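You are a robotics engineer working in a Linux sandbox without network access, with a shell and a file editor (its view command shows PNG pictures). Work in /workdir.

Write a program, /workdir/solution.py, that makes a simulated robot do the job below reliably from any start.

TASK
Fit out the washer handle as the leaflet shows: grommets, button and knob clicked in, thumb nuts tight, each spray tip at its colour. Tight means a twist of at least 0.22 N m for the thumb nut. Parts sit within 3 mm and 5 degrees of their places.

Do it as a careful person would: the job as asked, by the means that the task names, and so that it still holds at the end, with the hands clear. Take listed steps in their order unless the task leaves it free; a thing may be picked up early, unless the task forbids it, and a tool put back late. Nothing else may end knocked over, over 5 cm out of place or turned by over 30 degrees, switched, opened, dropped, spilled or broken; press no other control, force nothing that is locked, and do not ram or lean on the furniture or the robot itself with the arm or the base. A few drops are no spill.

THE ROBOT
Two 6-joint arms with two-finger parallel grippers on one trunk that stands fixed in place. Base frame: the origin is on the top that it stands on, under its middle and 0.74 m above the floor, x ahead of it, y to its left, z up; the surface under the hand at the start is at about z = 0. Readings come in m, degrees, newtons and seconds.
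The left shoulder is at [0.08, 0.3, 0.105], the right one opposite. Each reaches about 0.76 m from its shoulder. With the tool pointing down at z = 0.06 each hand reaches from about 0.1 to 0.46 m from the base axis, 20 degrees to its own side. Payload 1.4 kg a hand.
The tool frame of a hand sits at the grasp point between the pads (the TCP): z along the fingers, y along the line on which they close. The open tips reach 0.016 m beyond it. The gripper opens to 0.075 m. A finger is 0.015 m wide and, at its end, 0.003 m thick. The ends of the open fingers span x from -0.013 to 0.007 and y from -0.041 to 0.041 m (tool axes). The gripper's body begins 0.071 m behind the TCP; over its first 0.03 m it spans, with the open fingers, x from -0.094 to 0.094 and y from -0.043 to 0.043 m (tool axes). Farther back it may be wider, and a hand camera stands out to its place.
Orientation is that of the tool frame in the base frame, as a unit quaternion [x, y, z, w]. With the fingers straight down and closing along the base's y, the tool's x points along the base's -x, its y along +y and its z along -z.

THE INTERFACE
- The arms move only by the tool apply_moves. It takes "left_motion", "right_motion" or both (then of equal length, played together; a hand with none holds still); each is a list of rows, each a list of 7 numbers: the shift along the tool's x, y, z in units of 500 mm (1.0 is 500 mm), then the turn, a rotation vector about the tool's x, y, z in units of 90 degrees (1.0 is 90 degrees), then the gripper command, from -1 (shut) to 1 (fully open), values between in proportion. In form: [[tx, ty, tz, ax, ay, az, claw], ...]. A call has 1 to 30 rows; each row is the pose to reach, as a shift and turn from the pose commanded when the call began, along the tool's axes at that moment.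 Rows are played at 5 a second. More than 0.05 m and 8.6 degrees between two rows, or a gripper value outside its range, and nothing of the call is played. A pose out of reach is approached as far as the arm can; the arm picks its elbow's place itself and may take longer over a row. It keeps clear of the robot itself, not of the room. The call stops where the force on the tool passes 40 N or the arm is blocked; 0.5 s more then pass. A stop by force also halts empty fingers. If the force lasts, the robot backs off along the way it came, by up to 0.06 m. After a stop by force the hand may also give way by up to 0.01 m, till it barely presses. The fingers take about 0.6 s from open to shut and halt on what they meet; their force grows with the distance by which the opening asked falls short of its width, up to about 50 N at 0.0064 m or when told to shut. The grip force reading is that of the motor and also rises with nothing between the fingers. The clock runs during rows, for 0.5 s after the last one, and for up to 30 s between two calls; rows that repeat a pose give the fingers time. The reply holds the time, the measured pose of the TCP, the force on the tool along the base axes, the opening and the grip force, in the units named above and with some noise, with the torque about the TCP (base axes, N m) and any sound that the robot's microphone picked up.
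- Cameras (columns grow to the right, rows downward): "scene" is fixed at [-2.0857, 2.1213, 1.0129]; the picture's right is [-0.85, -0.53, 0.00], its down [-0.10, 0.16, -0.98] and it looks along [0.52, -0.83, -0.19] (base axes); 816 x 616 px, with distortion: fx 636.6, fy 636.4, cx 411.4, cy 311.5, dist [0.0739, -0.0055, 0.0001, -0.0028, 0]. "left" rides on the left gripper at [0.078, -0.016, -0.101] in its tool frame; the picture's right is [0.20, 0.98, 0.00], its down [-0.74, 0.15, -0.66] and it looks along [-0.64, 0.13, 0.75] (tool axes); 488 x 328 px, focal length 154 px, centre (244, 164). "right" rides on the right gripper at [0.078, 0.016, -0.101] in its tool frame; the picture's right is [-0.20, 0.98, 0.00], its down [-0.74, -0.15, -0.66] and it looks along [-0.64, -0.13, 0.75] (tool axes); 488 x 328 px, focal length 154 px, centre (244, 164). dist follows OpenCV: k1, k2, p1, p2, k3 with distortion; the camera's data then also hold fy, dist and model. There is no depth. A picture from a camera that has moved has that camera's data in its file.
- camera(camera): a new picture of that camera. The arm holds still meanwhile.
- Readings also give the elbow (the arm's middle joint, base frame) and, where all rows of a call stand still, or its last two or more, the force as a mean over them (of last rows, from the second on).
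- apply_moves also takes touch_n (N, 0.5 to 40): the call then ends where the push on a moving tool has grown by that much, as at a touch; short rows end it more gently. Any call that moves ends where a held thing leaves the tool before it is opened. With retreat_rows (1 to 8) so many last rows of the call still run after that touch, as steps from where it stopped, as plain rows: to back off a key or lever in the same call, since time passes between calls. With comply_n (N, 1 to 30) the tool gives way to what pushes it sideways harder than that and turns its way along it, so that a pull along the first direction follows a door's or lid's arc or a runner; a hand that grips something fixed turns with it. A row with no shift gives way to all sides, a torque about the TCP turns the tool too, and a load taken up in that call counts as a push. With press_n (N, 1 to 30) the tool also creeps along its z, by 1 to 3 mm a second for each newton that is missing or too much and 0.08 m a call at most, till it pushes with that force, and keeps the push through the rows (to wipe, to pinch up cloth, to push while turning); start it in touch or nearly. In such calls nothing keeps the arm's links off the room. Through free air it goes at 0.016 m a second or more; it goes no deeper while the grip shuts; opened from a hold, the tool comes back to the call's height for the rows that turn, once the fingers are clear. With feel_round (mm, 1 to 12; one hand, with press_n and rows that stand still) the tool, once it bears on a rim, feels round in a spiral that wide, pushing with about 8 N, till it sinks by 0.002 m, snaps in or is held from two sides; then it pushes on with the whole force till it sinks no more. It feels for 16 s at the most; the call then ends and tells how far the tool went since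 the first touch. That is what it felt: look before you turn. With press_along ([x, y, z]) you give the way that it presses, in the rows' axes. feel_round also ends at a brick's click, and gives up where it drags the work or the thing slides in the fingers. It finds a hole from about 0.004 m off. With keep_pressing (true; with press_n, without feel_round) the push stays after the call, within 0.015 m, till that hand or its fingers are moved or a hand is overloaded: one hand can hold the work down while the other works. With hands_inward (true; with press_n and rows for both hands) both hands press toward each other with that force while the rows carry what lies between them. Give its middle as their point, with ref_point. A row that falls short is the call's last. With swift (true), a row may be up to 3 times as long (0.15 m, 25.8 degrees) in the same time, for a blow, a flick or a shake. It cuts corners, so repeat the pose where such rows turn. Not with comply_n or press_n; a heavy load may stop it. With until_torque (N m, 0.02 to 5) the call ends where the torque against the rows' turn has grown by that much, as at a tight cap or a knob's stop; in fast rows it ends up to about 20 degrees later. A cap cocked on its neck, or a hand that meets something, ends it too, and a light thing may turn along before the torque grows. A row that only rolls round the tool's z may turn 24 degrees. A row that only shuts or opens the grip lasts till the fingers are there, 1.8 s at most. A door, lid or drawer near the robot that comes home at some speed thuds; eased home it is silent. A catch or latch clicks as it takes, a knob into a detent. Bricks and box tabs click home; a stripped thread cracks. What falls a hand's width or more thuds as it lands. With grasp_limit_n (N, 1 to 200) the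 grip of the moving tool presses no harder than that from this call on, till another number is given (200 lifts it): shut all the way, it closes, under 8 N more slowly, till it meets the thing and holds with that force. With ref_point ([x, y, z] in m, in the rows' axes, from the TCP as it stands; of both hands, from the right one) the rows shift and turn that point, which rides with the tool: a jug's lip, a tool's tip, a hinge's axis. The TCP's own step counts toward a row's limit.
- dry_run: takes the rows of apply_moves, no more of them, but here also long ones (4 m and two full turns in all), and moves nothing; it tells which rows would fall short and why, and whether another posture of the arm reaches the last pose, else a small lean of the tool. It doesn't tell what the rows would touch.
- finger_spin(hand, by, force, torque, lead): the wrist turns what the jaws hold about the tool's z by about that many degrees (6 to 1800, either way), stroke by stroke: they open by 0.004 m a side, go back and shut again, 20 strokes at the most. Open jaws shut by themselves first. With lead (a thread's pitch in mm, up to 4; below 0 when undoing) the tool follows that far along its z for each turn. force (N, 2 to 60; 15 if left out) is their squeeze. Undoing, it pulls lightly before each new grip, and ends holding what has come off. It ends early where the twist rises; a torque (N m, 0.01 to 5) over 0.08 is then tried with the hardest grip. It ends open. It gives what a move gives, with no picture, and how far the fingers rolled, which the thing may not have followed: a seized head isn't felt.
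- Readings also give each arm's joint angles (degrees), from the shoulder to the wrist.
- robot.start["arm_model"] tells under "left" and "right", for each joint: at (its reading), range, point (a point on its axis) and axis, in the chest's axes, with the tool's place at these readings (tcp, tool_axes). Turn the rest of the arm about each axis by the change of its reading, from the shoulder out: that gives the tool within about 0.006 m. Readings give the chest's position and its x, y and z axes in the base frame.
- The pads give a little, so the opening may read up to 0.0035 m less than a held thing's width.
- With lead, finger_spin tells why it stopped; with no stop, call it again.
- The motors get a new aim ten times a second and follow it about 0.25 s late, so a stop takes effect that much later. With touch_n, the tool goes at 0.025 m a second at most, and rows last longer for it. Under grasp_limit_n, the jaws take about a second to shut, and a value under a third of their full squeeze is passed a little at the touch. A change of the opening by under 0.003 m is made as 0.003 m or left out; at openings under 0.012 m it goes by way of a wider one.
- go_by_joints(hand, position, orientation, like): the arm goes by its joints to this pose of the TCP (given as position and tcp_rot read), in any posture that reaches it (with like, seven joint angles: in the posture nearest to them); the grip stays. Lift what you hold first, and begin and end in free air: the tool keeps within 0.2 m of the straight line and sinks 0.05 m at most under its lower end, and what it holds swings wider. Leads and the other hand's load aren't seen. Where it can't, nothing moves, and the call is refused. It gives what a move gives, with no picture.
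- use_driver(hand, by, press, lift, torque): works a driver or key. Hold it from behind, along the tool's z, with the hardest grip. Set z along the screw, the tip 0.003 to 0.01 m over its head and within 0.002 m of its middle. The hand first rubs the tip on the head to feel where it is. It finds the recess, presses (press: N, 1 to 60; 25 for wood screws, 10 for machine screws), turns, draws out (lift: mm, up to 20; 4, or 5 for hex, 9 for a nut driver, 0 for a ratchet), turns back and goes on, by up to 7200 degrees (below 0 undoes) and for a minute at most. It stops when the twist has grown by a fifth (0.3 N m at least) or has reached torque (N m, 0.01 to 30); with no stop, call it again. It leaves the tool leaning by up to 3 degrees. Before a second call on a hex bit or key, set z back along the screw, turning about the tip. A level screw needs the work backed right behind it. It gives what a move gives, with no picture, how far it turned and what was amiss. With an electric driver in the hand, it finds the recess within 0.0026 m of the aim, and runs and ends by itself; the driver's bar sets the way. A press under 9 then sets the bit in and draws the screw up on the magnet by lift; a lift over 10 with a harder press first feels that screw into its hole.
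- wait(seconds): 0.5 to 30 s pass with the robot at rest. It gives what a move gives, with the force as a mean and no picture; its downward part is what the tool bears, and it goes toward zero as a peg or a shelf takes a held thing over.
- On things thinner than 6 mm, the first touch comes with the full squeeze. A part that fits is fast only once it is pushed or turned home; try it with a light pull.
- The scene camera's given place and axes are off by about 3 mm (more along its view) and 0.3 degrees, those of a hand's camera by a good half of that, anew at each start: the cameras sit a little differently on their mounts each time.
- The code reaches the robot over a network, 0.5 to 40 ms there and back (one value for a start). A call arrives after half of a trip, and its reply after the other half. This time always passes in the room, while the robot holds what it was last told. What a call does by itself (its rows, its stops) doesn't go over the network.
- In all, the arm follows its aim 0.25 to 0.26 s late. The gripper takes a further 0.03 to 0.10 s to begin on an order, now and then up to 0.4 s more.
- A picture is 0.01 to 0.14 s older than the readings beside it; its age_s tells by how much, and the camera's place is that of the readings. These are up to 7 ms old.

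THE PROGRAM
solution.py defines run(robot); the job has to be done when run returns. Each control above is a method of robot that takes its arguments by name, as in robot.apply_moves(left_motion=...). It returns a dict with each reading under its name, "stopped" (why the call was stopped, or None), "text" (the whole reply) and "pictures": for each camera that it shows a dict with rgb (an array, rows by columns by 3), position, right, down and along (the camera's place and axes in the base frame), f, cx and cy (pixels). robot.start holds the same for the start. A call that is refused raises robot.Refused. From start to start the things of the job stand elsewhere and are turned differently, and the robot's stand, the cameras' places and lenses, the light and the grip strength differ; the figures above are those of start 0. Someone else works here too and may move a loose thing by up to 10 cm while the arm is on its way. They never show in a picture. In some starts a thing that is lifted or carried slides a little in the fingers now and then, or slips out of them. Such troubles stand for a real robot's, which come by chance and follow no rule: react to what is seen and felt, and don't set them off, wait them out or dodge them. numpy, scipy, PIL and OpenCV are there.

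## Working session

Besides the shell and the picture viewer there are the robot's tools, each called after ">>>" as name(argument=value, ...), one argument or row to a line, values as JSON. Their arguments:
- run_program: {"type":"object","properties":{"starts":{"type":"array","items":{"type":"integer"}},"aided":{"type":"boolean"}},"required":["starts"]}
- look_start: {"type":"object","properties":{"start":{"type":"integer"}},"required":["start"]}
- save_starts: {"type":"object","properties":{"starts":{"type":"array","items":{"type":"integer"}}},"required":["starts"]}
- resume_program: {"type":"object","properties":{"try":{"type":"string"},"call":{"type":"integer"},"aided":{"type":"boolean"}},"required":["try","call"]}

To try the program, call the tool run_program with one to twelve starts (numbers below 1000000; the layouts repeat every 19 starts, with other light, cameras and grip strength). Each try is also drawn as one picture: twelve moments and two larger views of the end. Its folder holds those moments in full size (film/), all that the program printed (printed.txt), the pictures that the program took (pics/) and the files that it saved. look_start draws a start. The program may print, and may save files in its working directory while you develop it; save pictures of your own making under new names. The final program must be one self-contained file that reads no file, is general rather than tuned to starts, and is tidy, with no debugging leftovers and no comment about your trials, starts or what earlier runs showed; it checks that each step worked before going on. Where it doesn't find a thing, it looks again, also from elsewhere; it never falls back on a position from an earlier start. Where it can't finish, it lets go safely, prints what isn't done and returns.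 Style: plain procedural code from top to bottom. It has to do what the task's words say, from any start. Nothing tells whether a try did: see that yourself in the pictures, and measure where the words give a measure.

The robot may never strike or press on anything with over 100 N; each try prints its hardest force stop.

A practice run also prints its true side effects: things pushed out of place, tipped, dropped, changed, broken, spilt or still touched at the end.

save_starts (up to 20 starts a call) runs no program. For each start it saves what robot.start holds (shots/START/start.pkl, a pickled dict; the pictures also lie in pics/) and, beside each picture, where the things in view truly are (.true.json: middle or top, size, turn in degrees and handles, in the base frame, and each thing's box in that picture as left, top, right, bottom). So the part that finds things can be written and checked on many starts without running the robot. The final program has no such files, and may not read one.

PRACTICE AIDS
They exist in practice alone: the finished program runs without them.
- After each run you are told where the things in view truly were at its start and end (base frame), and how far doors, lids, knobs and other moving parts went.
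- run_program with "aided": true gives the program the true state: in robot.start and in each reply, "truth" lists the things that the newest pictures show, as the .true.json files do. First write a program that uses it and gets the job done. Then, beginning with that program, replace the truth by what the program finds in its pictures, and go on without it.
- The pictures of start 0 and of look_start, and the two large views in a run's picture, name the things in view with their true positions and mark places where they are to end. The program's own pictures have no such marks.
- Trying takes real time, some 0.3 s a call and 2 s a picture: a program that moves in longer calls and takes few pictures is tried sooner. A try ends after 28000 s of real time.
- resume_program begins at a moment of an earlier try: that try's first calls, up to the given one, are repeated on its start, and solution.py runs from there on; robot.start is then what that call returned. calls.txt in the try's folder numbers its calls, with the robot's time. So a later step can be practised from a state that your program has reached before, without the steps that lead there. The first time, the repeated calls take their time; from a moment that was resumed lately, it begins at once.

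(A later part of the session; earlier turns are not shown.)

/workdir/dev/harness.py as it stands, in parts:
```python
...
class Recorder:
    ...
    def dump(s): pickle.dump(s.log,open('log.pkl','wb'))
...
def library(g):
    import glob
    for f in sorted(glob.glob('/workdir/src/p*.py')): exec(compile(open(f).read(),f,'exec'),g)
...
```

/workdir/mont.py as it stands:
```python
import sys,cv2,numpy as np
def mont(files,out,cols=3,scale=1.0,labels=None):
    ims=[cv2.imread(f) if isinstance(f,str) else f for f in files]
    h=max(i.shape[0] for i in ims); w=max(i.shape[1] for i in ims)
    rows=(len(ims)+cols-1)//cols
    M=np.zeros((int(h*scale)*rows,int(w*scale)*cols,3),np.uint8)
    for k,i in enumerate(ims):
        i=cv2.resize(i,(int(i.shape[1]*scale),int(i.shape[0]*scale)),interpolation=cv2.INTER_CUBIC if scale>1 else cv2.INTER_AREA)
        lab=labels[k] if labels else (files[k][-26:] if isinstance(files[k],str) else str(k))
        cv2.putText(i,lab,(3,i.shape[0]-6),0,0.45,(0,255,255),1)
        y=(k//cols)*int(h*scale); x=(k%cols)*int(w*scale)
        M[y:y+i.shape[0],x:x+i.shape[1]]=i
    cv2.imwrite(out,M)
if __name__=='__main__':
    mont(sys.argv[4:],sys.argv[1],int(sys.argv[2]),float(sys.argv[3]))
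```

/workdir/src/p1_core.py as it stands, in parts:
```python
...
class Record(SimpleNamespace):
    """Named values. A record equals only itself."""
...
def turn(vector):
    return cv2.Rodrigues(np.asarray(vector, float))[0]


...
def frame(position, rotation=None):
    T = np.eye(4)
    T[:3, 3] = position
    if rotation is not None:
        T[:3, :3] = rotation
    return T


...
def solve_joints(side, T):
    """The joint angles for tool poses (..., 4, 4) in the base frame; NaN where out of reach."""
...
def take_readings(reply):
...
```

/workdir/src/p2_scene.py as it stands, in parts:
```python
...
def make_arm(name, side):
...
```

```bash
cd /workdir/runs; tail -c +9000 018_start9/notes.txt | grep -v "grommet" | cut -c1-700 | head -c 9000
```

```text
72 [0.3 -0.2 -0.7] 1 enter 1.2 [-0.7 0.9 -5.5] tilt1.4 4:1.1
#1450 v229 seen 0.82 [0.3 0.3 5.8] t0 strokes left 2.4 0 120 0.06 -0.02 -0.02 -0.02 0.00 0.04 0.11 0.15 0.08 0.07 0.11 0.11 0.10 0.12 0.06 0.05 0.07 0.04 0.51 seen 0.81 [-0.5 0.1 0.3] t0
#1450 v229 == thumb nut True 2114
#1574 v249 pick white spray tip right 2.1 lean16 0.87 [0.1 -0.2 0.4] e [-0.9 -1.3 -0.9] w19.1 hand 0.53 [0.7 -0.1 -0.1] 0 hand 0.55 [2.9 0.6 -5.8] 1 hand 0.54 [0.6 0.2 -1.0] 0 enter 0.2 [2.7 -0.4 7.5] tilt1.4 hand 0.42 [0.3 0.2 -1.3] 1 hand 0.40 [0.3 -0.1 -1.1] 2 enter 0.2 [-0.3 1.5 9.4] tilt0.8 hand 0.39 [0.4 0.1 -0.1] 7 hand 0.65 [3.1 0.7 -5.4] 2 enter 1.2 [-2.2 -0.5 14.7] tilt0.8 hand 0.60 [0.5 0.1 -0.7] 0 hand 0.58 [0.2 0.0 0.1] 1 hand 0.55 [0.4 -0.2 -1.1] 1 enter 1.3 [3.2 1.4 15.3] tilt2.3 hand 0.54 [0.1 -0.1 -0.0] 1 hand 0.51 [0.1 0.1 -0.6] 1 enter 1.2 [3.7 1.9 16.0] tilt3.7 hand 0.49 [0.5 0.1 -0.8] 0 hand 0.51 [-0.1 0.2 0.1] 1 enter 1.5 [3.6 2.5 16.6] tilt4.0 hand 0.57 [-0.0 0.1 0.3] 
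#1578 v251 examine white spray tip 0.76 [-175.2 1.4 11.4] t89
#1592 v253 pick white spray tip right 10.3 lean49 0.44 [1.8 0.1 0.7] e [0.1 0.0 -0.1] w19.1 hand 0.30 [1.5 -0.1 0.5] 1
#1599 v255 examine white spray tip 0.70 [-175.0 0.0 10.9] t88
#1608 v256 pick white spray tip right 12.4 lean48 0.46 [-0.3 -1.6 0.1] STOP stopped in row 3 (right hand): the force on the tool passed its limit at 40 N (the readings are from after the stop); the commanded pose is now the me e [-2.4 -6.1 -4.5]
#1612 v258 examine white spray tip 0.68 [-175.6 -0.2 11.2] t89
#1725 v279 pick white spray tip right 14.2 lean49 0.46 [1.4 -0.2 0.7] e [0.2 -0.6 0.5] w19.1 hand 0.74 [1.5 -0.1 0.5] 1 hand 0.78 [0.4 -0.1 -0.2] 0 hand 0.84 [0.1 -0.1 -0.3] 0 enter 0.2 [-0.1 0.4 -1.7] tilt0.9 hand 0.81 [-0.0 -0.0 -0.0] 0 hand 0.81 [0.0 -0.0 -0.0] 0 enter 0.2 [-0.3 0.8 -1.8] tilt1.2 hand 0.82 [0.0 -0.1 -0.1] 0 hand 0.80 [0.1 0.0 -0.1] 0 enter 0.2 [0.3 0.5 0.4] tilt0.7 hand 0.82 [0.0 0.0 -0.1] 0 hand 0.80 [0.1 -0.0 -0.1] 0 enter 0.2 [2.0 1.1 2.2] tilt1.4 hand 0.79 [0.1 -0.0 -0.1] 0 hand 0.82 [0.0 0.0 0.0] 0 enter 0.2 [-0.7 0.9 0.4] tilt0.9 hand 0.80 [-0.0 -0.1 -0.0] 0 hand 0.78 [0.0 -0.0 0.2] 0 enter 0.7 [1.3 -0.2 2.5] tilt1.4 hand 0.78 [-0.1 -0.1 0.2] 0 hand 0.80 [-0.1 0.0 0
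#1729 v281 examine white spray tip 0.63 [-177.6 -4.3 10.9] t89
#1755 v285 pick white spray tip right 14.4 lean49 0.43 [0.5 -0.3 0.3] e [-0.5 -0.9 -0.4] w19.1 hand 0.45 [0.9 -0.1 0.5] 0 hand 0.63 [-1.3 -1.0 6.6] 9 hand 0.68 [-0.5 -0.1 0.6] 1 enter 0.3 [0.0 -0.1 -6.5] tilt1.3 4:7.1 8:5.7
#1760 v288 seen 0.25 [0.0 0.1 10.7] t1 seen 0.09 [0.3 -0.0 13.0] t0
#1771 v292 stock 4 missing ['red spray tip']
#1777 v294 examine white spray tip 0.75 [30.4 -24.9 63.9] t180
#1787 v299 stock 5 missing []
#1799 v300 pick white spray tip left 18.2 lean44 0.58 [-1.1 0.7 -0.2] e [4.1 -2.8 -1.4]
#1804 v302 examine white spray tip 0.81 [30.1 -24.8 63.4] t180
#1817 v303 pick white spray tip left 18.3 lean44 0.61 [-0.7 0.3 0.3] e [1.2 -4.2 -1.3]
#1821 v305 examine white spray tip 0.72 [32.1 -21.7 63.2] t180
#1828 v306 pick white spray tip left 19.0 lean44 0.59 [0.4 0.4 0.1] STOP stopped in row 3 (left hand): the force on the tool passed its limit at 40 N (the readings are from after the stop); the commanded pose is now the mea e [-5.2 5.4 0.4]
#1833 v308 examine white spray tip 0.73 [30.3 -14.3 63.3] t180
#1847 v311 pick white spray tip left 19.1 lean36 0.65 [-0.4 1.2 0.8] e [0.4 -0.1 -0.5] w19.4 hand 0.70 [-2.8 0.3 3.4] 11 down (0, np.float64(1.0), np.float64(0.0), np.float64(0.02), np.int64(330)) t120 0.9 hand 0.79 [0.3 0.3 -0.6] 1
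#1851 v313 examine white spray tip 0.89 [97.2 311.5 23.8] t90
#1870 v317 pick white spray tip left 11.2 lean50 0.64 [-0.6 1.0 0.8] e [-0.4 -0.1 0.7] w19.1 hand 0.59 [0.9 -0.0 0.1] 1 hand 0.34 [-0.5 -0.2 0.6] 0 NOT ENTERED 5.2 down (0, np.float64(1.0), np.float64(0.0), np.float64(0.02), np.int64(30)) t60 0.6 hand 0.66 [-0.8 0.3 0.3] 1 == white spray tip False 2660
#1908 v323 pick tip cleaner right 1.1 lean8 0.80 [0.3 -0.7 -0.4] e [-0.5 -0.1 1.1] w13.3 hand 0.87 [-0.4 -0.0 0.4] 1 hand 0.68 [0.4 0.1 -0.1] 1 hand 0.76 [0.2 -0.1 -0.2] 1 enter 0.9 [2.7 -0.3 -0.1] tilt2.3 hand 0.73 [0.0 -0.1 0.1] 1 hand 0.64 [-0.0 0.0 -0.0] 0 enter 0.3 [0.0 0.2 -5.8] tilt1.5 4:-1.2
#1909 v324 seen 0.84 [0.3 0.1 0.3] t1
#1909 v324 == tip cleaner True 2699
#1921 v329 stop button seen 0.55 [0.0 0.3 0.5] t2 soap knob seen 0.88 [0.1 0.4 0.5] t0 hose hook seen 0.77 [-0.4 1.1 -0.7] t1 gun holder seen 0.70 [-0.5 0.6 -0.0] t0 thumb nut seen 0.54 [-0.1 0.2 0.8] t1 thumb nut seen 0.86 [-0.4 0.1 1.5] t1 tip cleaner seen 0.91 [0.3 -0.1 0.0] t1
#2037 v351 seen 0.59 [0.3 0.4 2.1] t1 push 5:6.0 9:5.5 13:4.7 17:3.6 STOP stopped in row 2 (left hand): the force on the tool passed its limit at 40 N (the readings are from after the stop); the commanded pose is now the mea seen 0.87 [-0.2 -0.0 1.0] t1
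#2529 v444 examine red spray tip 0.88 [-15.1 -277.8 22.9] t90
#2542 v445 pick red spray tip left 12.6 lean42 0.74 [1.4 -0.2 -0.3] e [-0.9 1.1 -4.6]
#2548 v447 examine red spray tip 0.89 [-13.7 -277.0 21.9] t91
#2566 v450 pick red spray tip right 13.8 lean3 0.85 [-0.0 -0.4 -0.4] e [0.2 0.4 -0.2] w19.1 hand 0.87 [0.5 -0.2 -0.8] 1 down (1, np.float64(1.0), np.float64(0.0), np.float64(0.02), np.int64(330)) t89 1.0 hand 0.88 [0.7 0.1 -0.9] 1
#2571 v452 examine red spray tip 0.81 [-176.7 -3.4 10.2] t90
#2585 v453 pick red spray tip left 10.3 lean50 0.79 [1.0 -1.5 0.8] e [-2.8 7.8 -2.9]
#2592 v455 examine red spray tip 0.84 [-172.4 2.6 11.4] t90
#2601 v456 pick red spray tip left 11.7 lean50 0.77 [-0.9 -0.7 0.7] STOP stopped in row 3 (left hand): the force on the tool passed its limit at 40 N (the readings are from after the stop); the commanded pose is now the mea e [-2.4 9.3 -4.0]
#2608 v458 examine red spray tip 0.78 [-166.8 3.7 9.4] t90
#2625 v461 pick red spray tip left 11.9 lean2 0.82 [-0.4 -0.7 0.4] e [-0.3 0.2 -1.1] w19.1 hand 0.89 [-0.3 0.1 -0.8] 1 down (0, np.float64(1.0), np.float64(0.0), np.float64(0.02), np.int64(30)) t89 0.4 hand 0.87 [0.3 -0.1 -0.4] 0
#2629 v463 examine red spray tip 0.92 [36.9 397.0 22.7] t90
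#2686 v473 pick red spray tip left 8.5 lean50 0.80 [0.5 0.8 0.1] e [-0.6 -0.9 0.5] w19.1 hand 0.64 [-0.5 0.2 0.0] 1 hand 0.47 [-0.0 -0.3 -0.2] 2 hand 0.54 [0.1 0.1 -0.3] 0 enter 0.4 [-0.6 -0.5 -1.1] tilt1.9 hand 0.53 [0.2 0.3 -0.1] 1 hand 0.60 [0.3 -0.1 -0.0] 1 enter 0.4 [-0.8 -0.1 -1.9] tilt1.9 hand 0.55 [-0.1 0.1 -0.1] 1 hand 0.55 [0.2 -0.1 -0.0] 0 enter 0.2 [-0.6 -0.3 -1.9] tilt1.1 hand 0.55 [-0.1 0.1 -0.2] 0 hand 0.51 [0.5 -0.2 0.0] 0 enter 0.3 [-0.6 0.3 -7.0] tilt2.0 4:-0.3 8:-1.4
#2692 v476 seen 0.58 [0.6 0.2 15.5] t1 seen 0.88 [-0.6 0.4 1.8] t1
#2692 v476 == red spray tip True 4169
#2696 v478 examine white spray tip 0.88 [84.0 302.6 23.4] t90
#2712 v481 pick white spray tip left 15.8 lean2 0.81 [0.1 -0.5 0.3] e [0.5 0.8 -0.8] w19.1 hand 0.86 [0.1 -0.2 -0.5] 0 down (1, np.float64(1.0), np.float64(0.0), np.float64(0.02), np.int64(300)) t89 0.7 hand 0.79 [0.1 -0.0 -0.1] 0
#2717 v483 examine white spray tip 0.86 [84.7 310.6 23.8] t90
#2764 v491 pick white spray tip left 11.7 lean34 0.79 [-0.5 1.6 -0.6] e [-0.6 0.5 0.1] w19.1 hand 0.82 [1.4 0.0 0.5] 1 down ('rack', 0) t0 3.5 hand 0.75 [-0.3 -0.0 -0.1] 1 hand 0.72 [-0.2 -0.2 -0.1] 1 enter 0.1 [-0.6 -0.3 0.4] tilt2.7 hand 0.72 [0.1 -0.1 -0.2] 0 hand 0.70 [0.1 0.0 -0.2] 0 enter 1.1 [-1.7 1.2 0.3] tilt0.4 hand 0.72 [0.1 0.1 -0.2] 0 hand 0.60 [-2.4 0.4 1.8] 9 enter 0.5 [3.6 -5.1 -4.5] tilt9.8
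#2870 v504 pick white spray tip right 2.3 lean16 0.86 [-0.6 -0.8 0.6] e [3.0 -0.3 -2.1] w19.1 hand 0.68 [1.0 0.0 -0.0] 0 hand 0.63 [2.9 0.6 -5.8] 1 hand 0.38 [0.3 0.1 -0.3] 0 hand 0.43 [0.0 0.0 -0.2] 1 enter 1.1 [2.3 1.5 6.9] tilt2.3 hand 0.53 [0.5 0.0 -1.1] 0 hand 0.52 [0.2 0.1 -0.3] 0 hand 0.55 [0.4 0.0 -1.0] 1 hand 0.58 [2.8 0.5 -5.8] 1 hand 0.55 [0.5 0.2 -0.8] 0 hand 0.53 [0.3 0.2 -0.9] 1 hand 0.61 [0.4 0.1 -0.5] 0 NOT ENTERED 1.4 down (1, np.float64(1.0), np.float64(0.0), np.float64(0.02), np.int64(90)) t36 2.5 hand 0.44 [-2.3 -0.4 5.6] 2
#2874 v506 examine white spray tip 0.72 [-166.2 -4.1 10.2] t88
#2885 v507 pick white spray tip right 14.3 lean48 0.50 [0.3 0.5 1.3] e [4.7 -0.3 4.0]
#2889 v509 examine white spray tip 0.61 [-151.5 -4.3 11.1] t89
#2913 v512 pick white spray tip left 18.5 lean15 0.74 [0.8 -1.8 0.4] e [-0.7 3.3 -0.2] w19.4 hand 0.79 [-1.1 -0.2 -0.2] 0 down (0, np.float64(1.0), np.float64(0.0), np.float64(0.02), np.int64(300)) t89 0.8 hand 0.57 [-0.2 -0.0 -0.2] 2
#2918 v514 examine white spray tip 0.82 [83.4 310.1 23.1] t90
#2946 v518 pick white spray tip left 11.7 lean34 0.84 [-1.4 1.5 -0.0] e [0.3 -1.0 -1.1] w19.1 hand 0.84 [2.1 -0.0 0.4] 1 down ('rack', 0) t0 3.4 hand 0.63 [0.3 -0.1 -0.5] 0 hand 0.69 [0.8 -0.0 -1.0] 1 enter 0.6 [-0.9 1.5 -2.0] tilt1.0
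#2959 v519 pick white spray tip right 2.3 lean16 0.68 [-1.9 0.7 0.0] e [2.6 -1.1 -2.8]
#2963 v521 examine white spray tip 0.82 [-106.1 -339.0 33.4] t0
#2976 v522 pick white spray tip right 2.2 lean16 0.71 [-0.8 -0.0 0.1] e [4.1 -1.3 -1.9]
#2982 v524 examine whit
```

```bash
cd /workdir/runs; for s in 3 5 9; do echo == $s; grep -A1 "pick grommet.*enter" 018_start$s/notes.txt | grep -v "^--" | sed -E 's/hand [0-9.]+ \[[^]]*\] [0-9]+ //g; s/STOP stopped[^[]*mea/STOP/' | cut -c1-260 | head -22; done
```

```text
== 3
#151 v40 pick grommet right 3.8 lean24 0.92 [0.1 -0.4 -0.1] e [-0.4 1.0 -0.2] w20.0 enter 1.9 [2.0 1.2 -4.2] tilt0.6 4:-1.1
#153 v42 seen 0.43 [-0.2 0.2 7.0] t2 seen 0.50 [-0.1 0.1 5.8] t1
#251 v67 pick grommet right 3.2 lean24 0.81 [0.7 0.1 -0.6] e [-0.1 0.8 -0.4] w20.2 enter 1.3 [-2.3 -0.4 12.0] tilt5.2 enter 2.0 [3.4 2.1 3.4] tilt15.0 enter 1.5 [-9.9 -2.6 2.2] tilt33.5 NOT ENTERED 4.2 down (2, np.float64(0.88), np.float64(0.0), np.float64(0.4
#261 v68 pick grommet right 3.2 lean24 0.93 [-0.1 -0.4 -0.1] e [-0.3 -0.3 -1.1] w19.6
#400 v97 pick grommet right 3.5 lean24 0.80 [-0.1 -0.6 -0.3] e [0.2 -0.2 -0.5] w20.0 enter 0.3 [1.3 2.7 7.1] tilt0.3 enter 0.7 [1.5 4.0 7.9] tilt0.8 enter 0.2 [1.5 0.9 5.2] tilt0.6 enter 0.3 [2.3 2.1 5.2] tilt0.4 enter 0.3 [0.5 1.4 5.1] tilt1.9 enter 0.2 [3.0 
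#404 v99 examine grommet 0.85 [-175.0 48.5 6.9] t0
#458 v107 pick grommet left 1.6 lean8 0.82 [0.4 0.1 -0.1] e [-0.5 0.1 -0.7] w20.2 enter 0.2 [0.2 -0.7 -5.5] tilt3.8 4:0.4
#460 v109 seen 0.47 [-0.1 -0.3 7.1] t1 seen 0.43 [0.1 -0.4 2.7] t1
#659 v155 pick grommet right 5.3 lean8 0.78 [0.5 -0.7 -0.5] e [0.8 0.1 -1.4] w25.6 enter 0.2 [1.6 0.9 -2.5] tilt5.4 4:-0.4
#675 v158 seen 0.84 [0.0 -0.0 1.8] t1 push 5:1.1 9:0.1 13:-0.3 17:-1.6 snap seen 0.85 [0.1 -0.0 0.3] t1
#843 v194 pick grommet right 2.3 lean8 0.79 [-0.1 1.4 0.1] e [-0.2 -1.1 0.3] w20.4 enter 0.0 [1.8 1.3 -6.7] tilt4.4 4:-2.4
#855 v197 seen 0.82 [0.1 -0.0 0.6] t1 push 5:2.6 9:1.9 13:1.0 17:0.1 snap seen 0.83 [0.1 0.0 -0.1] t1
== 5
#556 v116 pick grommet right 3.0 lean16 0.78 [0.3 0.4 -0.2] e [0.0 -0.6 0.3] w20.4 enter 0.1 [0.4 -0.3 -7.4] tilt2.0 4:-3.6
#574 v119 seen 0.64 [0.0 -0.5 -4.3] t1 push 5:-7.2 9:-9.1 13:-9.5 17:-10.9 22:-13.5 27:-19.5 STOPsured one
#1913 v330 pick grommet right 5.3 lean24 0.84 [-0.4 2.5 -0.8] e [-0.3 -0.5 1.2] w20.4 enter 0.2 [-1.0 -0.5 -3.0] tilt0.3 4:1.1
#1931 v333 seen 0.71 [-0.4 0.3 3.1] t0 push 5:4.3 9:3.8 13:3.5 17:1.6 22:-2.7 27:-3.5 32:-4.4 seen 0.31 [0.1 0.3 7.4] t1
#2338 v411 pick grommet right 5.3 lean16 0.84 [0.4 -0.1 -0.0] e [0.1 -0.8 -1.9] w20.4 enter 0.9 [1.5 1.1 -5.5] tilt7.0 4:0.6
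#2355 v414 seen 0.58 [0.1 0.0 3.8] t2 push 5:-0.5 9:-1.4 13:-1.8 17:-3.7 snap seen 0.83 [0.0 0.1 0.1] t0
== 9
#665 v143 pick grommet right 2.1 lean17 0.86 [0.1 -0.2 -0.3] e [0.2 0.2 -0.8] w20.2 enter 0.3 [0.4 1.5 -2.2] tilt3.3 4:-2.4
#678 v146 seen 0.87 [-0.0 -0.3 1.7] t0 push 5:0.2 9:-0.9 13:-1.7 17:-4.9 snap seen 0.89 [0.1 0.0 0.1] t0
#2023 v348 pick grommet left 1.1 lean0 0.84 [0.6 -0.5 0.1] e [0.6 -0.7 -0.7] w20.2 enter 0.1 [2.0 -1.4 -6.4] tilt5.0 4:0.5
#2037 v351 seen 0.59 [0.3 0.4 2.1] t1 push 5:6.0 9:5.5 13:4.7 17:3.6 STOP seen 0.87 [-0.2 -0.0 1.0] t1
```

```bash
cd /workdir/runs; for s in 3 5; do echo == $s; grep -v "grommet" 018_start$s/notes.txt | grep -v examine | sed -E 's/hand [0-9.]+ \[[^]]*\] [0-9]+ //g; s/STOP stopped[^[]*mea?/STOP/; s/np.float64//g' | cut -c1-240 | head -42; done
```

```text
== 3
#65 v24 stock 24 missing []
#153 v42 seen 0.43 [-0.2 0.2 7.0] t2 seen 0.50 [-0.1 0.1 5.8] t1
#172 v49 stock 7 missing ['red spray tip']
#185 v54 stock 5 missing []
#460 v109 seen 0.47 [-0.1 -0.3 7.1] t1 seen 0.43 [0.1 -0.4 2.7] t1
#469 v113 stock 4 missing []
#675 v158 seen 0.84 [0.0 -0.0 1.8] t1 push 5:1.1 9:0.1 13:-0.3 17:-1.6 snap seen 0.85 [0.1 -0.0 0.3] t1
#855 v197 seen 0.82 [0.1 -0.0 0.6] t1 push 5:2.6 9:1.9 13:1.0 17:0.1 snap seen 0.83 [0.1 0.0 -0.1] t1
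#883 v203 pick stop button left 1.0 lean0 0.60 [-0.6 -0.6 0.0] e [0.1 0.1 -0.5] w25.2 enter 0.2 [0.8 0.4 -7.7] tilt1.6 4:-0.0 8:-0.4 12:-0.7 16:-0.9 20:-2.0
#892 v206 seen 0.64 [0.2 0.2 0.8] t0 push 5:0.4 snap seen 0.57 [0.1 0.3 -0.2] t1
#892 v206 == stop button True 1298
#927 v212 pick soap knob left 1.3 lean8 0.90 [-1.3 -0.3 -0.1] e [0.9 0.0 -0.4] w28.0 enter 0.3 [-0.9 1.1 -3.3] tilt1.7 4:8.0 8:8.0 12:7.6 16:5.5 20:2.0
#943 v215 seen 0.54 [-0.9 -0.5 -2.7] t0 push 5:11.8 9:11.6 13:10.8 17:5.6 22:5.2 27:4.4 STOPsured one seen 0.39 [-1.0 -0.8 -1.5] t0
#964 v218 seen 0.38 [-1.0 -0.8 -2.3] t0 push 5:12.1 9:11.8 13:10.3 17:6.0 22:5.5 27:4.8 STOP seen 0.60 [-0.9 -0.5 -1.3] t0
#964 v218 == soap knob True 1370
#990 v223 pick hose hook left 0.9 lean8 0.90 [0.1 0.2 -0.3] e [-0.7 -0.1 0.2] w31.2 enter 0.8 [-0.6 0.3 -7.6] tilt1.8 4:-0.5 hand 0.82 [-0.2 0.1 0.2] 0
#991 v224 seen 0.85 [-0.6 0.6 -0.8] t1
#991 v224 == hose hook True 1396
#1019 v229 pick gun holder left 6.5 lean32 0.71 [0.2 1.9 -0.1] e [-0.9 -0.4 -1.0] w11.2 enter 1.5 [-0.8 0.8 -9.1] tilt0.7 4:-1.2 hand 0.71 [-0.1 -0.1 0.1] 0
#1020 v230 seen 0.78 [-0.6 -0.0 0.5] t1
#1020 v230 == gun holder True 1430
#1039 v234 pick thumb nut left 1.2 lean0 0.79 [-0.3 -0.1 -0.0] e [0.4 0.3 -0.4] w32.4 enter 0.2 [-1.4 -0.2 -5.5] tilt1.7 4:1.8
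#1220 v243 seen 0.71 [0.3 0.3 6.1] t1 strokes left 2.5 -340 120 -0.15 -0.09 -0.11 -0.12 -0.12 -0.12 -0.15 -0.13 -0.16 -0.08 -0.11 -0.16 -0.05 -0.02 -0.15 -0.10 -0.10 -0.06 0.51 seen 0.74 [-0.1 0.3 0.0] t1
#1220 v243 == thumb nut True 1726
#1244 v247 pick thumb nut left 2.4 lean24 0.89 [0.2 1.2 0.2] e [0.7 0.2 0.9] w32.4 enter 0.3 [-0.2 0.9 -6.2] tilt1.2 4:-0.3
#1428 v256 seen 0.84 [0.1 0.5 6.5] t1 strokes right 3.5 -270 120 -0.09 -0.10 -0.09 -0.15 -0.13 -0.07 -0.13 -0.17 -0.12 -0.13 -0.08 -0.13 -0.11 -0.15 -0.17 -0.13 -0.09 0.02 0.48 seen 0.86 [-0.3 0.5 0.8] t0
#1428 v256 == thumb nut True 2036
#1582 v279 pick green spray tip right 1.4 lean8 0.81 [-0.9 0.5 0.3] e [-0.8 0.0 0.0] w19.4 enter 1.6 [2.5 -1.7 2.2] tilt4.7 NOT ENTERED 1.6 down ('rack', 2) t0 0.6 enter 0.2 [0.8 -0.2 0.6] tilt1.7 enter 0.9 [1.1 -0.2 0.4] tilt2.1 enter 0.2 
#1694 v294 pick green spray tip right 1.7 lean8 0.66 [0.3 -0.6 -0.2] e [-0.0 -0.1 -0.1] w19.4 enter 1.6 [4.1 0.9 2.8] tilt4.7 enter 1.3 [2.4 0.3 3.0] tilt4.0 NOT ENTERED 1.1 down ('rack', 2) t0 0.7 enter 0.2 [-1.4 0.1 -9.5] tilt3.8
#1789 v308 pick green spray tip right 1.9 lean8 0.64 [0.4 -1.0 -0.1] e [-0.6 -0.7 -0.6] w19.6 enter 1.0 [1.5 0.6 2.6] tilt4.2 enter 1.9 [4.0 -0.2 3.0] tilt3.8 enter 1.0 [3.2 -0.6 2.8] tilt3.2 enter 0.7 [0.1 0.1 -4.9] tilt9.2
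#1807 v313 seen 0.85 [-1.0 0.1 4.6] t1 seen 0.83 [-0.7 -0.3 3.5] t1 push seen 0.70 [-0.4 0.3 1.8] t1
#1807 v313 == green spray tip True 2386
#1905 v329 pick blue spray tip right 1.2 lean8 0.81 [0.0 0.0 0.1] e [0.5 -0.3 -0.2] w19.2 enter 0.2 [2.5 0.6 1.7] tilt2.3 enter 1.3 [1.7 -1.4 3.0] tilt2.7 enter 0.4 [2.1 0.3 3.1] tilt3.5 enter 1.8 [1.2 -2.0 3.2] tilt3.1 enter 1.3 [1.9 0.3 3
#1911 v332 seen 0.77 [-0.4 -0.4 2.3] t1 seen 0.86 [0.4 -0.2 1.7] t0
#1911 v332 == blue spray tip True 2481
#1921 v333 pick tip cleaner right 1.0 lean8 0.77 [0.7 -0.1 -0.5] e [-1.0 0.2 -4.1]
#2000 v346 pick tip cleaner right 1.0 lean0 0.83 [-0.8 -0.1 0.0] e [-0.2 -0.1 1.7] w13.2 enter 1.3 [3.2 0.8 0.3] tilt5.1 enter 1.5 [1.5 -2.1 0.3] tilt4.9 enter 1.5 [2.5 -2.6 0.1] tilt5.7 enter 1.0 [-0.0 -0.5 -9.9] tilt5.1 4:-0.5
#2001 v347 seen 0.83 [0.4 0.1 0.9] t2
#2001 v347 == tip cleaner True 2572
#2020 v356 stop button seen 0.59 [0.1 0.8 0.4] t3 soap knob seen 0.84 [0.2 0.1 2.1] t1 seen 0.88 [0.1 0.1 2.2] t1 hose hook seen 0.73 [-0.5 0.9 -0.3] t1 gun holder seen 0.66 [-0.5 -0.4 -0.1] t0 thumb nut seen 0.52 [-0.0 -0.0 0.8] t1 thumb n
== 5
#77 v26 stock 26 missing []
#574 v119 seen 0.64 [0.0 -0.5 -4.3] t1 push 5:-7.2 9:-9.1 13:-9.5 17:-10.9 22:-13.5 27:-19.5 STOPsured one
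#589 v124 stock 5 missing []
#924 v192 pick stop button left 0.9 lean0 0.42 [1.2 -1.3 0.1] e [0.7 -0.7 -0.5] w25.4 enter 0.4 [0.6 -0.8 -6.6] tilt1.8 4:1.6 8:1.2 12:1.1 16:0.8 20:0.1
#943 v199 seen 0.30 [-0.5 -0.2 1.2] t1 seen 0.70 [-0.4 -0.1 1.4] t1 push seen 0.29 [-0.5 -0.1 0.7] t0 seen 0.74 [-0.1 -0.1 0.2] t1
#943 v199 == stop button True 1432
#959 v202 pick soap knob left 1.3 lean8 0.85 [0.7 -0.4 -0.2] e [-4.2 -0.6 -0.6]
#975 v205 pick soap knob left 1.3 lean8 0.81 [1.5 0.1 -0.0] e [-4.6 -1.0 -0.7]
#991 v208 pick soap knob left 1.4 lean8 0.81 [0.2 -0.9 -0.1] e [-5.4 -0.2 -0.6]
#1025 v214 pick soap knob left 1.5 lean8 0.79 [0.3 -0.2 -0.5] e [-0.5 -1.3 0.1] w28.4 enter 0.2 [1.2 -0.7 -6.1] tilt1.8 4:-0.7 8:-1.2 12:-2.2 snap
#1026 v215 seen 0.78 [-0.7 -0.2 1.4] t1
#1026 v215 == soap knob True 1531
#1052 v220 pick hose hook left 2.7 lean8 0.66 [-0.4 0.4 0.0] e [1.2 -0.1 0.1] w29.0 enter 0.1 [-1.6 0.0 -6.9] tilt1.4 4:-0.5 hand 0.55 [0.1 0.0 -0.2] 0
#1053 v221 seen 0.59 [-1.2 0.2 0.1] t1
#1053 v221 == hose hook True 1560
#1101 v230 pick gun holder left 2.1 lean16 0.77 [0.9 0.4 0.6] e [0.4 0.2 -1.3] w43.0 enter 1.5 [3.3 -1.2 1.1] tilt0.8 enter 0.7 [-0.3 -0.3 -7.9] tilt1.4 4:-0.1 hand 0.68 [-0.1 0.0 -0.1] 0
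#1102 v231 seen 0.71 [-1.3 -0.5 1.2] t0
#1102 v231 == gun holder True 1613
#1140 v237 pick thumb nut left 0.8 lean0 0.88 [-0.7 1.7 -0.1] e [-0.6 -0.6 -0.4] w32.5 enter 1.5 [-1.1 -0.5 -1.8] tilt1.6 enter 0.5 [-0.8 -0.3 -4.2] tilt1.7 4:-0.0
#1328 v246 seen 0.58 [0.2 0.4 3.5] t0 strokes left 2.5 -320 120 -0.01 -0.01 0.04 -0.01 -0.03 -0.01 -0.12 -0.04 -0.08 -0.08 -0.07 -0.09 -0.12 -0.11 -0.10 -0.16 -0.06 0.01 0.42 seen 0.63 [-0.4 0.5 -1.1] t0
#1328 v246 == thumb nut True 1927
#1443 v267 pick thumb nut left 1.0 lean8 0.88 [-0.2 1.2 -0.3] e [-1.0 -0.3 0.0] w32.5 enter 1.8 [-0.3 1.1 -0.1] tilt1.6 enter 0.3 [0.4 -1.1 1.6] tilt1.3 enter 0.2 [0.6 -1.8 2.2] tilt1.3 enter 0.1 [0.9 -0.9 3.0] tilt1.6 enter 1.3 [-1.2 -1.0 
#1477 v273 pick thumb nut right 1.0 lean8 0.75 [2.5 -1.8 0.2] e [-0.1 0.4 0.5] w32.5 enter 0.9 [-0.5 -1.2 -6.1] tilt1.7 4:0.8
#1655 v282 seen 0.87 [0.1 -0.2 6.6] t0 strokes right 2.4 -250 120 -0.06 -0.10 -0.14 -0.09 -0.10 -0.03 -0.11 -0.08 -0.13 -0.08 -0.06 -0.07 -0.07 -0.07 -0.04 -0.07 -0.03 0.15 0.57 seen 0.81 [-0.3 0.1 0.1] t0
#1655 v282 == thumb nut True 2336
#1675 v286 pick tip cleaner right 0.8 lean8 0.87 [0.5 -0.3 -0.2] e [-0.3 -0.3 -1.0] w13.4 enter 0.1 [-0.5 -0.7 -7.2] tilt1.4 4:-0.2
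#1676 v287 seen 0.83 [-0.6 0.2 0.2] t1
#1676 v287 == tip cleaner True 2360
#1684 v291 stop button seen 0.49 [-0.1 0.5 0.3] t1 soap knob seen 0.78 [-0.3 0.3 0.9] t0 hose hook seen 0.74 [-0.3 1.5 -1.1] t1 gun holder seen 0.65 [-0.4 -0.3 0.3] t1 thumb nut seen 0.44 [-0.5 0.3 0.6] t1 thumb nut seen 0.87 [-0.4 0.0 1.0]
#1931 v333 seen 0.71 [-0.4 0.3 3.1] t0 push 5:4.3 9:3.8 13:3.5 17:1.6 22:-2.7 27:-3.5 32:-4.4 seen 0.31 [0.1 0.3 7.4] t1
#2355 v414 seen 0.58 [0.1 0.0 3.8] t2 push 5:-0.5 9:-1.4 13:-1.8 17:-3.7 snap seen 0.83 [0.0 0.1 0.1] t0
#2886 v517 pick white spray tip right 2.0 lean16 0.71 [-0.4 -0.4 0.1] e [-0.2 -0.5 -1.1] w19.2 enter 1.3 [2.1 1.5 1.5] tilt1.8 enter 0.6 [2.3 2.4 1.7] tilt0.4 enter 0.6 [0.9 -0.6 0.9] tilt1.4 enter 1.1 [3.5 2.0 2.5] tilt1.3 NOT ENTERED 1.1 
#2918 v523 pick white spray tip right 10.2 lean49 0.83 [0.3 -2.7 -0.6] e [0.9 -0.4 0.2] w19.2 enter 2.0 [-1.6 0.1 -9.7] tilt6.0 4:0.6 8:-0.7
#2919 v524 seen 0.78 [-0.1 0.1 -0.7] t1
#2919 v524 == white spray tip True 4438
#2927 v528 stop button seen 0.53 [-0.0 1.3 0.4] t6 soap knob seen 0.83 [-0.3 -0.1 1.6] t0 hose hook seen 0.65 [-1.0 0.6 0.2] t1 gun holder seen 0.72 [-0.2 -0.7 -0.1] t1 thumb nut seen 0.42 [-0.4 0.1 0.3] t1 thumb nut seen 0.90 [-0.5 -0.2 1.
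#3619 v664 stop button seen 0.50 [0.2 0.1 0.6] t2 soap knob seen 0.85 [-0.0 -0.0 0.9] t0 hose hook seen 0.72 [-0.7 0.7 -0.5] t1 gun holder seen 0.64 [-0.7 -0.0 0.9] t0 thumb nut seen 0.40 [-0.3 0.1 0.5] t1 thumb nut seen 0.85 [-0.3 0.0 1.2]
```

```bash
cd /workdir/runs; ls -la 018_start3 018_start5 | grep -v "^d"; cat 018_start5/printed.txt | tail -3 | cut -c1-400; sed -n '1545,1560p' 018_start3/calls.txt | cut -c1-200; grep "^#1582\|^#1694" 018_start3/notes.txt | cut -c1-1200
```

```text
018_start3:
total 1164
-rw-r--r--  1 agent agent   55592 Jan  1  1970 calls.txt
-rw-r--r--  1 agent agent 1050521 Jan  1  1970 film.png
-rw-r--r--  1 agent agent   16527 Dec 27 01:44 notes.txt
-rw-r--r--  1 agent agent       0 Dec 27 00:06 printed.txt
-rw-r--r--  1 agent agent     581 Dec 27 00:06 solution.py

018_start5:
total 173372
-rw-r--r--  1 agent agent     89010 Jan  1  1970 calls.txt
-rw-r--r--  1 agent agent   1051911 Jan  1  1970 film.png
-rw-r--r--  1 agent agent 170080875 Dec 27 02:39 log.pkl
-rw-r--r--  1 agent agent     29780 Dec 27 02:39 notes.txt
-rw-r--r--  1 agent agent       976 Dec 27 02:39 printed.txt
-rw-r--r--  1 agent agent       581 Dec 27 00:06 solution.py
-rw-r--r--  1 agent agent   6195881 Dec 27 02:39 views.pkl
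    r.dump(); pickle.dump([slim(v) for v in job.views],open('views.pkl','wb')); print('cpu',round(time.process_time()-r.cpu,1))
              ~~~~~~~~~~~^^^^^^^^^^^^^^^^^^^^^^^^^^^^^^^^^^^^^^^^^^^^^^^^^^^^^
_pickle.PicklingError: Can't pickle <class '<run_path>.Record'>: import of module '<run_path>' failed
1545 2150.7 s apply_moves
1546 2151.6 s apply_moves
1547 2152.6 s apply_moves
1548 2153.5 s apply_moves
1549 2154.5 s apply_moves
1550 2154.5 s camera
1551 2155.5 s apply_moves
1552 2155.5 s camera
1553 2156.5 s apply_moves
1554 2157.5 s apply_moves
1555 2158.4 s apply_moves
1556 2159.4 s apply_moves
1557 2160.3 s apply_moves
1558 2161.2 s apply_moves
1559 2162.2 s apply_moves
1560 2162.2 s camera
#1582 v279 pick green spray tip right 1.4 lean8 0.81 [-0.9 0.5 0.3] e [-0.8 0.0 0.0] w19.4 hand 0.82 [0.7 -0.1 0.0] 0 hand 0.77 [0.2 -0.1 -0.3] 1 hand 0.78 [0.4 0.1 -0.2] 1 hand 0.60 [0.1 -0.1 -0.3] 0 hand 0.62 [0.3 -0.0 -0.2] 1 hand 0.60 [0.1 -0.0 -0.1] 0 hand 0.64 [0.1 0.2 -0.1] 0 hand 0.55 [0.1 0.0 -0.0] 1 hand 0.78 [0.1 0.2 -0.2] 1 hand 0.70 [0.0 -0.1 -0.4] 0 enter 1.6 [2.5 -1.7 2.2] tilt4.7 hand 0.71 [-0.0 -0.1 -0.1] 1 NOT ENTERED 1.6 down ('rack', 2) t0 0.6 hand 0.79 [-0.4 -0.1 0.2] 0 hand 0.76 [-0.2 -0.0 0.2] 1 enter 0.2 [0.8 -0.2 0.6] tilt1.7 hand 0.78 [-0.2 0.1 0.3] 0 hand 0.79 [0.2 -0.1 -0.4] 0 enter 0.9 [1.1 -0.2 0.4] tilt2.1 hand 0.79 [-0.2 0.0 0.1] 0 hand 0.73 [0.2 -0.0 -0.2] 0 enter 0.2 [0.9 -1.1 0.3] tilt1.5 hand 0.78 [-0.2 0.1 0.3] 0 hand 0.76 [-0.1 -0.1 -0.0] 0 hand 0.63 [-0.3 0.0 0.1] 1 enter 0.2 [-1.5 -0.4 -9.9] tilt2.2
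#1694 v294 pick green spray tip right 1.7 lean8 0.66 [0.3 -0.6 -0.2] e [-0.0 -0.1 -0.1] w19.4 hand 0.73 [1.1 0.0 0.1] 1 hand 0.83 [0.5 0.0 -0.6] 1 hand 0.80 [0.2 0.1 -0.4] 0 hand 0.79 [0.6 -0.0 -0.8] 1 hand 0.71 [0.3 0.0 -0.5] 0 enter 1.6 [4.1 0.9 2.8] tilt4.7 hand 0.76 [-0.1 0.1 -0.1] 1 hand 0.80 [0.2 0.0 -0.2] 0 hand 0.73 [-0.2 0.0 -0.4] 2 enter 1.3 [2.4 0.3 3.0] tilt4.0 hand 0.77 [0.1 0.0 -0.1] 0 hand 0.83 [0.0 -0.1 0.1] 1 hand 0.75 [-0.6 0.1 0.6] 1 hand 0.77 [0.2 -0.1 -0.2] 1 NOT ENTERED 1.1 down ('rack', 2) t0 0.7 hand 0.77 [-0.3 -0.3 0.2] 0 hand 0.72 [-0.6 0.2 0.8] 0 enter 0.2 [-1.4 0.1 -9.5] tilt3.8
```

```bash
cd /workdir/dev; cat > trace.py <<'E'
from harness import *; library(globals())
def load_log(run):
    p=f'/workdir/runs/{run}/'
    if not os.path.exists(p+'light.pkl'):
        L=pickle.load(open(p+'log.pkl','rb'))
        pickle.dump([(n,k,{a:b for a,b in r.items() if a not in('pictures','truth')}) for n,k,r in L],open(p+'light.pkl','wb'))
    return pickle.load(open(p+'light.pkl','rb'))
def trace(run):
    L=load_log(run); job.heard=[]; job.left,job.right=job.arms=make_arm('left',1),make_arm('right',-1); out=[]
    for i,(n,k,r) in enumerate(L):
        if 'left_position' not in r: continue
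        before={a.name:a.q for a in job.arms}; take_readings(r)
        for a in job.arms:
            if n=='go_by_joints' and k['hand']==a.name: a.T=frame(k['position'],Rotation.from_quat(k['orientation']).as_matrix())
            elif a.name+'_motion' in k:
                row=np.array(k[a.name+'_motion'][-1]); old=solve_joints(a.side,a.T); a.T=a.T@frame(row[:3]*0.5,turn(row[3:6]*np.pi/2))
                out.append(Record(i=i,name=a.name,side=a.side,aim=solve_joints(a.side,a.T),old=old,q=a.q,q0=before[a.name],rows=len(k[a.name+'_motion']),force=a.force,width=a.width,stopped=r['stopped'],text=r['text']))
    return out
if __name__=='__main__':
    np.set_printoptions(precision=2,suppress=True,linewidth=220,floatmode='fixed')
    O=trace(sys.argv[1])
    for a,b in zip(sys.argv[2::2],sys.argv[3::2]):
        for o in O:
            if int(a)<=o.i<=int(b): print(o.i,o.name[0],o.rows,'q',(o.q/DEG).round(0).astype(int),'lead',(o.aim-o.q)/DEG,'dq',(o.q-o.q0)/DEG,'F',o.force.round().astype(int),'STOP' if o.stopped else '')
E
python trace.py 018_start5 944 959 2900 2918
```

```text
945 l 11 q [  7  21  11 -70   6  -5] lead [-0.26 -1.28  0.51 -0.58 -0.33 -1.10] dq [ -2.15  -1.92   4.30  -2.49  -1.52 -53.10] F [ 5  2 -1] 
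947 l 3 q [  7  19   7 -64   6  -5] lead [-0.16 -0.62 -1.65  2.00 -0.14  0.01] dq [-0.05 -2.41 -4.44  5.77  0.12 -0.01] F [ 0  2 -3] 
948 l 11 q [  4  39 -27 -19  -2 -12] lead [-0.17 -0.35  0.04 -0.59 -0.37 -0.86] dq [ -3.74  20.51 -34.28  45.61  -8.41  -7.80] F [6 0 0] 
950 l 4 q [  4  41 -19 -27  -2 -12] lead [ 0.27  1.34  0.41 -1.35  0.72 -0.80] dq [ 0.30  1.47  7.80 -8.08  0.40  0.00] F [ 0 -1  4] 
951 l 2 q [  4  41 -19 -27  -2 -12] lead [ 0.12  0.07  0.00 -2.17  0.82 -0.00] dq [-0.12 -0.07 -0.00 -0.02 -0.01  0.00] F [5 1 4] 
952 l 2 q [  4  41 -19 -27  -2 -12] lead [ 0.09 -0.00  0.00 -2.16  0.91  0.00] dq [-0.09  0.00 -0.00 -0.01  0.01 -0.00] F [4 0 3] 
953 l 2 q [  4  41 -19 -27  -2 -12] lead [ 0.03 -0.00 -0.00 -2.15  0.91 -0.00] dq [-0.03  0.00  0.00 -0.00  0.09  0.00] F [4 0 3] 
954 l 2 q [  4  41 -20 -27  -2 -12] lead [ 0.02  0.02  0.02 -2.15  0.17 -0.09] dq [-0.02 -0.02 -0.02 -0.01 -0.17  0.09] F [2 0 1] 
955 l 2 q [  4  41 -19 -27  -2 -12] lead [ 0.04  0.03 -0.03 -2.07  0.61 -0.01] dq [-0.04 -0.03  0.03 -0.05  0.18  0.01] F [5 1 3] 
956 l 2 q [  4  41 -19 -27  -2 -12] lead [ 0.00  0.03 -0.05 -2.06  0.74  0.00] dq [-0.00 -0.03  0.05 -0.04  0.00 -0.00] F [5 1 2] 
957 l 2 q [  4  41 -19 -27  -2 -12] lead [ 0.02  0.03 -0.07 -1.99  0.65 -0.00] dq [-0.02  0.00  0.02 -0.08  0.09  0.00] F [5 2 2] 
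958 l 4 q [  4  40 -27 -19  -2 -12] lead [ 0.30 -0.97 -1.39  1.03  0.09  0.00] dq [ 0.22 -0.84 -7.58  8.48 -0.09 -0.00] F [ 1  0 -2] 
959 l 17 q [ 11  25   0 -59   8  58] lead [ 0.53 -0.99  0.26 -0.66  0.60  0.49] dq [  7.02 -15.08  26.82 -40.20   9.91  69.90] F [7 1 1] 
2901 r 2 q [ 27  41 -19 -20  43 -87] lead [-0.04 -0.11  0.55 -0.16  1.06 -0.04] dq [-0.05  0.01 -0.36  2.03  1.38  0.11] F [-8 -3 -2] 
2902 r 2 q [ 28  40 -18 -22  40 -88] lead [ 0.38 -2.42  2.10 -1.58 -0.91 -0.44] dq [ 0.94 -0.46  0.63 -1.83 -2.57 -0.91] F [8 2 1] 
2903 r 2 q [ 28  40 -19 -21  40 -88] lead [ 0.10 -0.16  0.74 -0.46  0.75 -0.10] dq [-0.10  0.16 -0.74  1.72  0.08  0.10] F [-6 -3 -1] 
2904 r 2 q [ 28  40 -20 -21  40 -88] lead [ 0.06  0.03  0.74 -0.97  0.91  0.01] dq [-0.06 -0.03 -0.74 -0.02 -0.00 -0.01] F [-7 -3 -2] 
2905 r 2 q [ 28  42 -21 -20  40 -88] lead [ 0.07  0.30  0.69 -0.13 -0.01 -0.01] dq [-0.07  1.26 -0.69  0.13  0.01  0.01] F [-7 -2  0] 
2906 r 2 q [ 28  42 -21 -18  40 -88] lead [ 0.04 -0.04  0.81 -0.48  0.66  0.01] dq [-0.04  0.04 -0.81  2.17  0.08 -0.01] F [-7 -3 -1] 
2907 r 2 q [ 28  42 -22 -18  40 -88] lead [-0.02 -0.00  0.99 -0.93  0.84 -0.00] dq [ 0.02  0.00 -0.99  0.01  0.00  0.00] F [-7 -3 -2] 
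2908 r 2 q [ 28  42 -22 -17  40 -88] lead [ 0.02  0.04  0.12 -0.02  1.01 -0.00] dq [-0.02 -0.04 -0.12  1.41  0.01  0.00] F [-6 -2 -2] 
2909 r 2 q [ 28  45 -23 -17  41 -88] lead [ 0.12  0.64  0.48  0.08 -0.42 -0.00] dq [-0.12  3.19 -0.48 -0.08  0.42  0.00] F [-4 -2  1] 
2911 r 3 q [ 28  41 -16 -25  39 -89] lead [ 0.47 -1.83  1.68 -1.51 -2.05 -0.60] dq [ 0.67 -4.23  7.24 -8.21 -1.23 -0.50] F [7 2 2] 
2912 r 2 q [ 28  41 -16 -25  39 -89] lead [ 0.16  1.86  2.48 -0.53 -5.71 -0.01] dq [-0.07  0.17  0.08 -0.00 -0.48  0.10] F [-1  0  7] 
2913 r 2 q [ 28  41 -16 -25  39 -89] lead [ 0.13  3.14  3.29 -0.27 -9.74  0.08] dq [ 0.04  0.07  0.07 -0.01 -0.20 -0.10] F [ 1  1 14] 
2914 r 3 q [ 28  41 -16 -25  39 -89] lead [ 0.21 -0.63  0.94 -0.85 -1.31  0.02] dq [-0.12 -0.17 -0.20  0.08  0.69  0.10] F [-2  0  0] 
2915 r 2 q [ 28  41 -16 -24  39 -89] lead [ 0.09 -0.01  0.46 -0.62  0.01 -0.01] dq [-0.09  0.01 -0.46  0.62 -0.01  0.01] F [-7 -3 -2] 
2916 r 2 q [ 28  41 -16 -24  39 -89] lead [ 0.05  0.02  0.47 -0.63 -0.01 -0.01] dq [ 0.04 -0.03 -0.01  0.01  0.02  0.00] F [ 0 -1  1] 
2917 r 3 q [ 28  40 -24 -16  39 -89] lead [-0.01 -1.99 -0.44  0.68 -0.01  0.02] dq [ 0.00 -0.49 -7.44  8.36  0.00 -0.01] F [ 0  0 -2] 
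```

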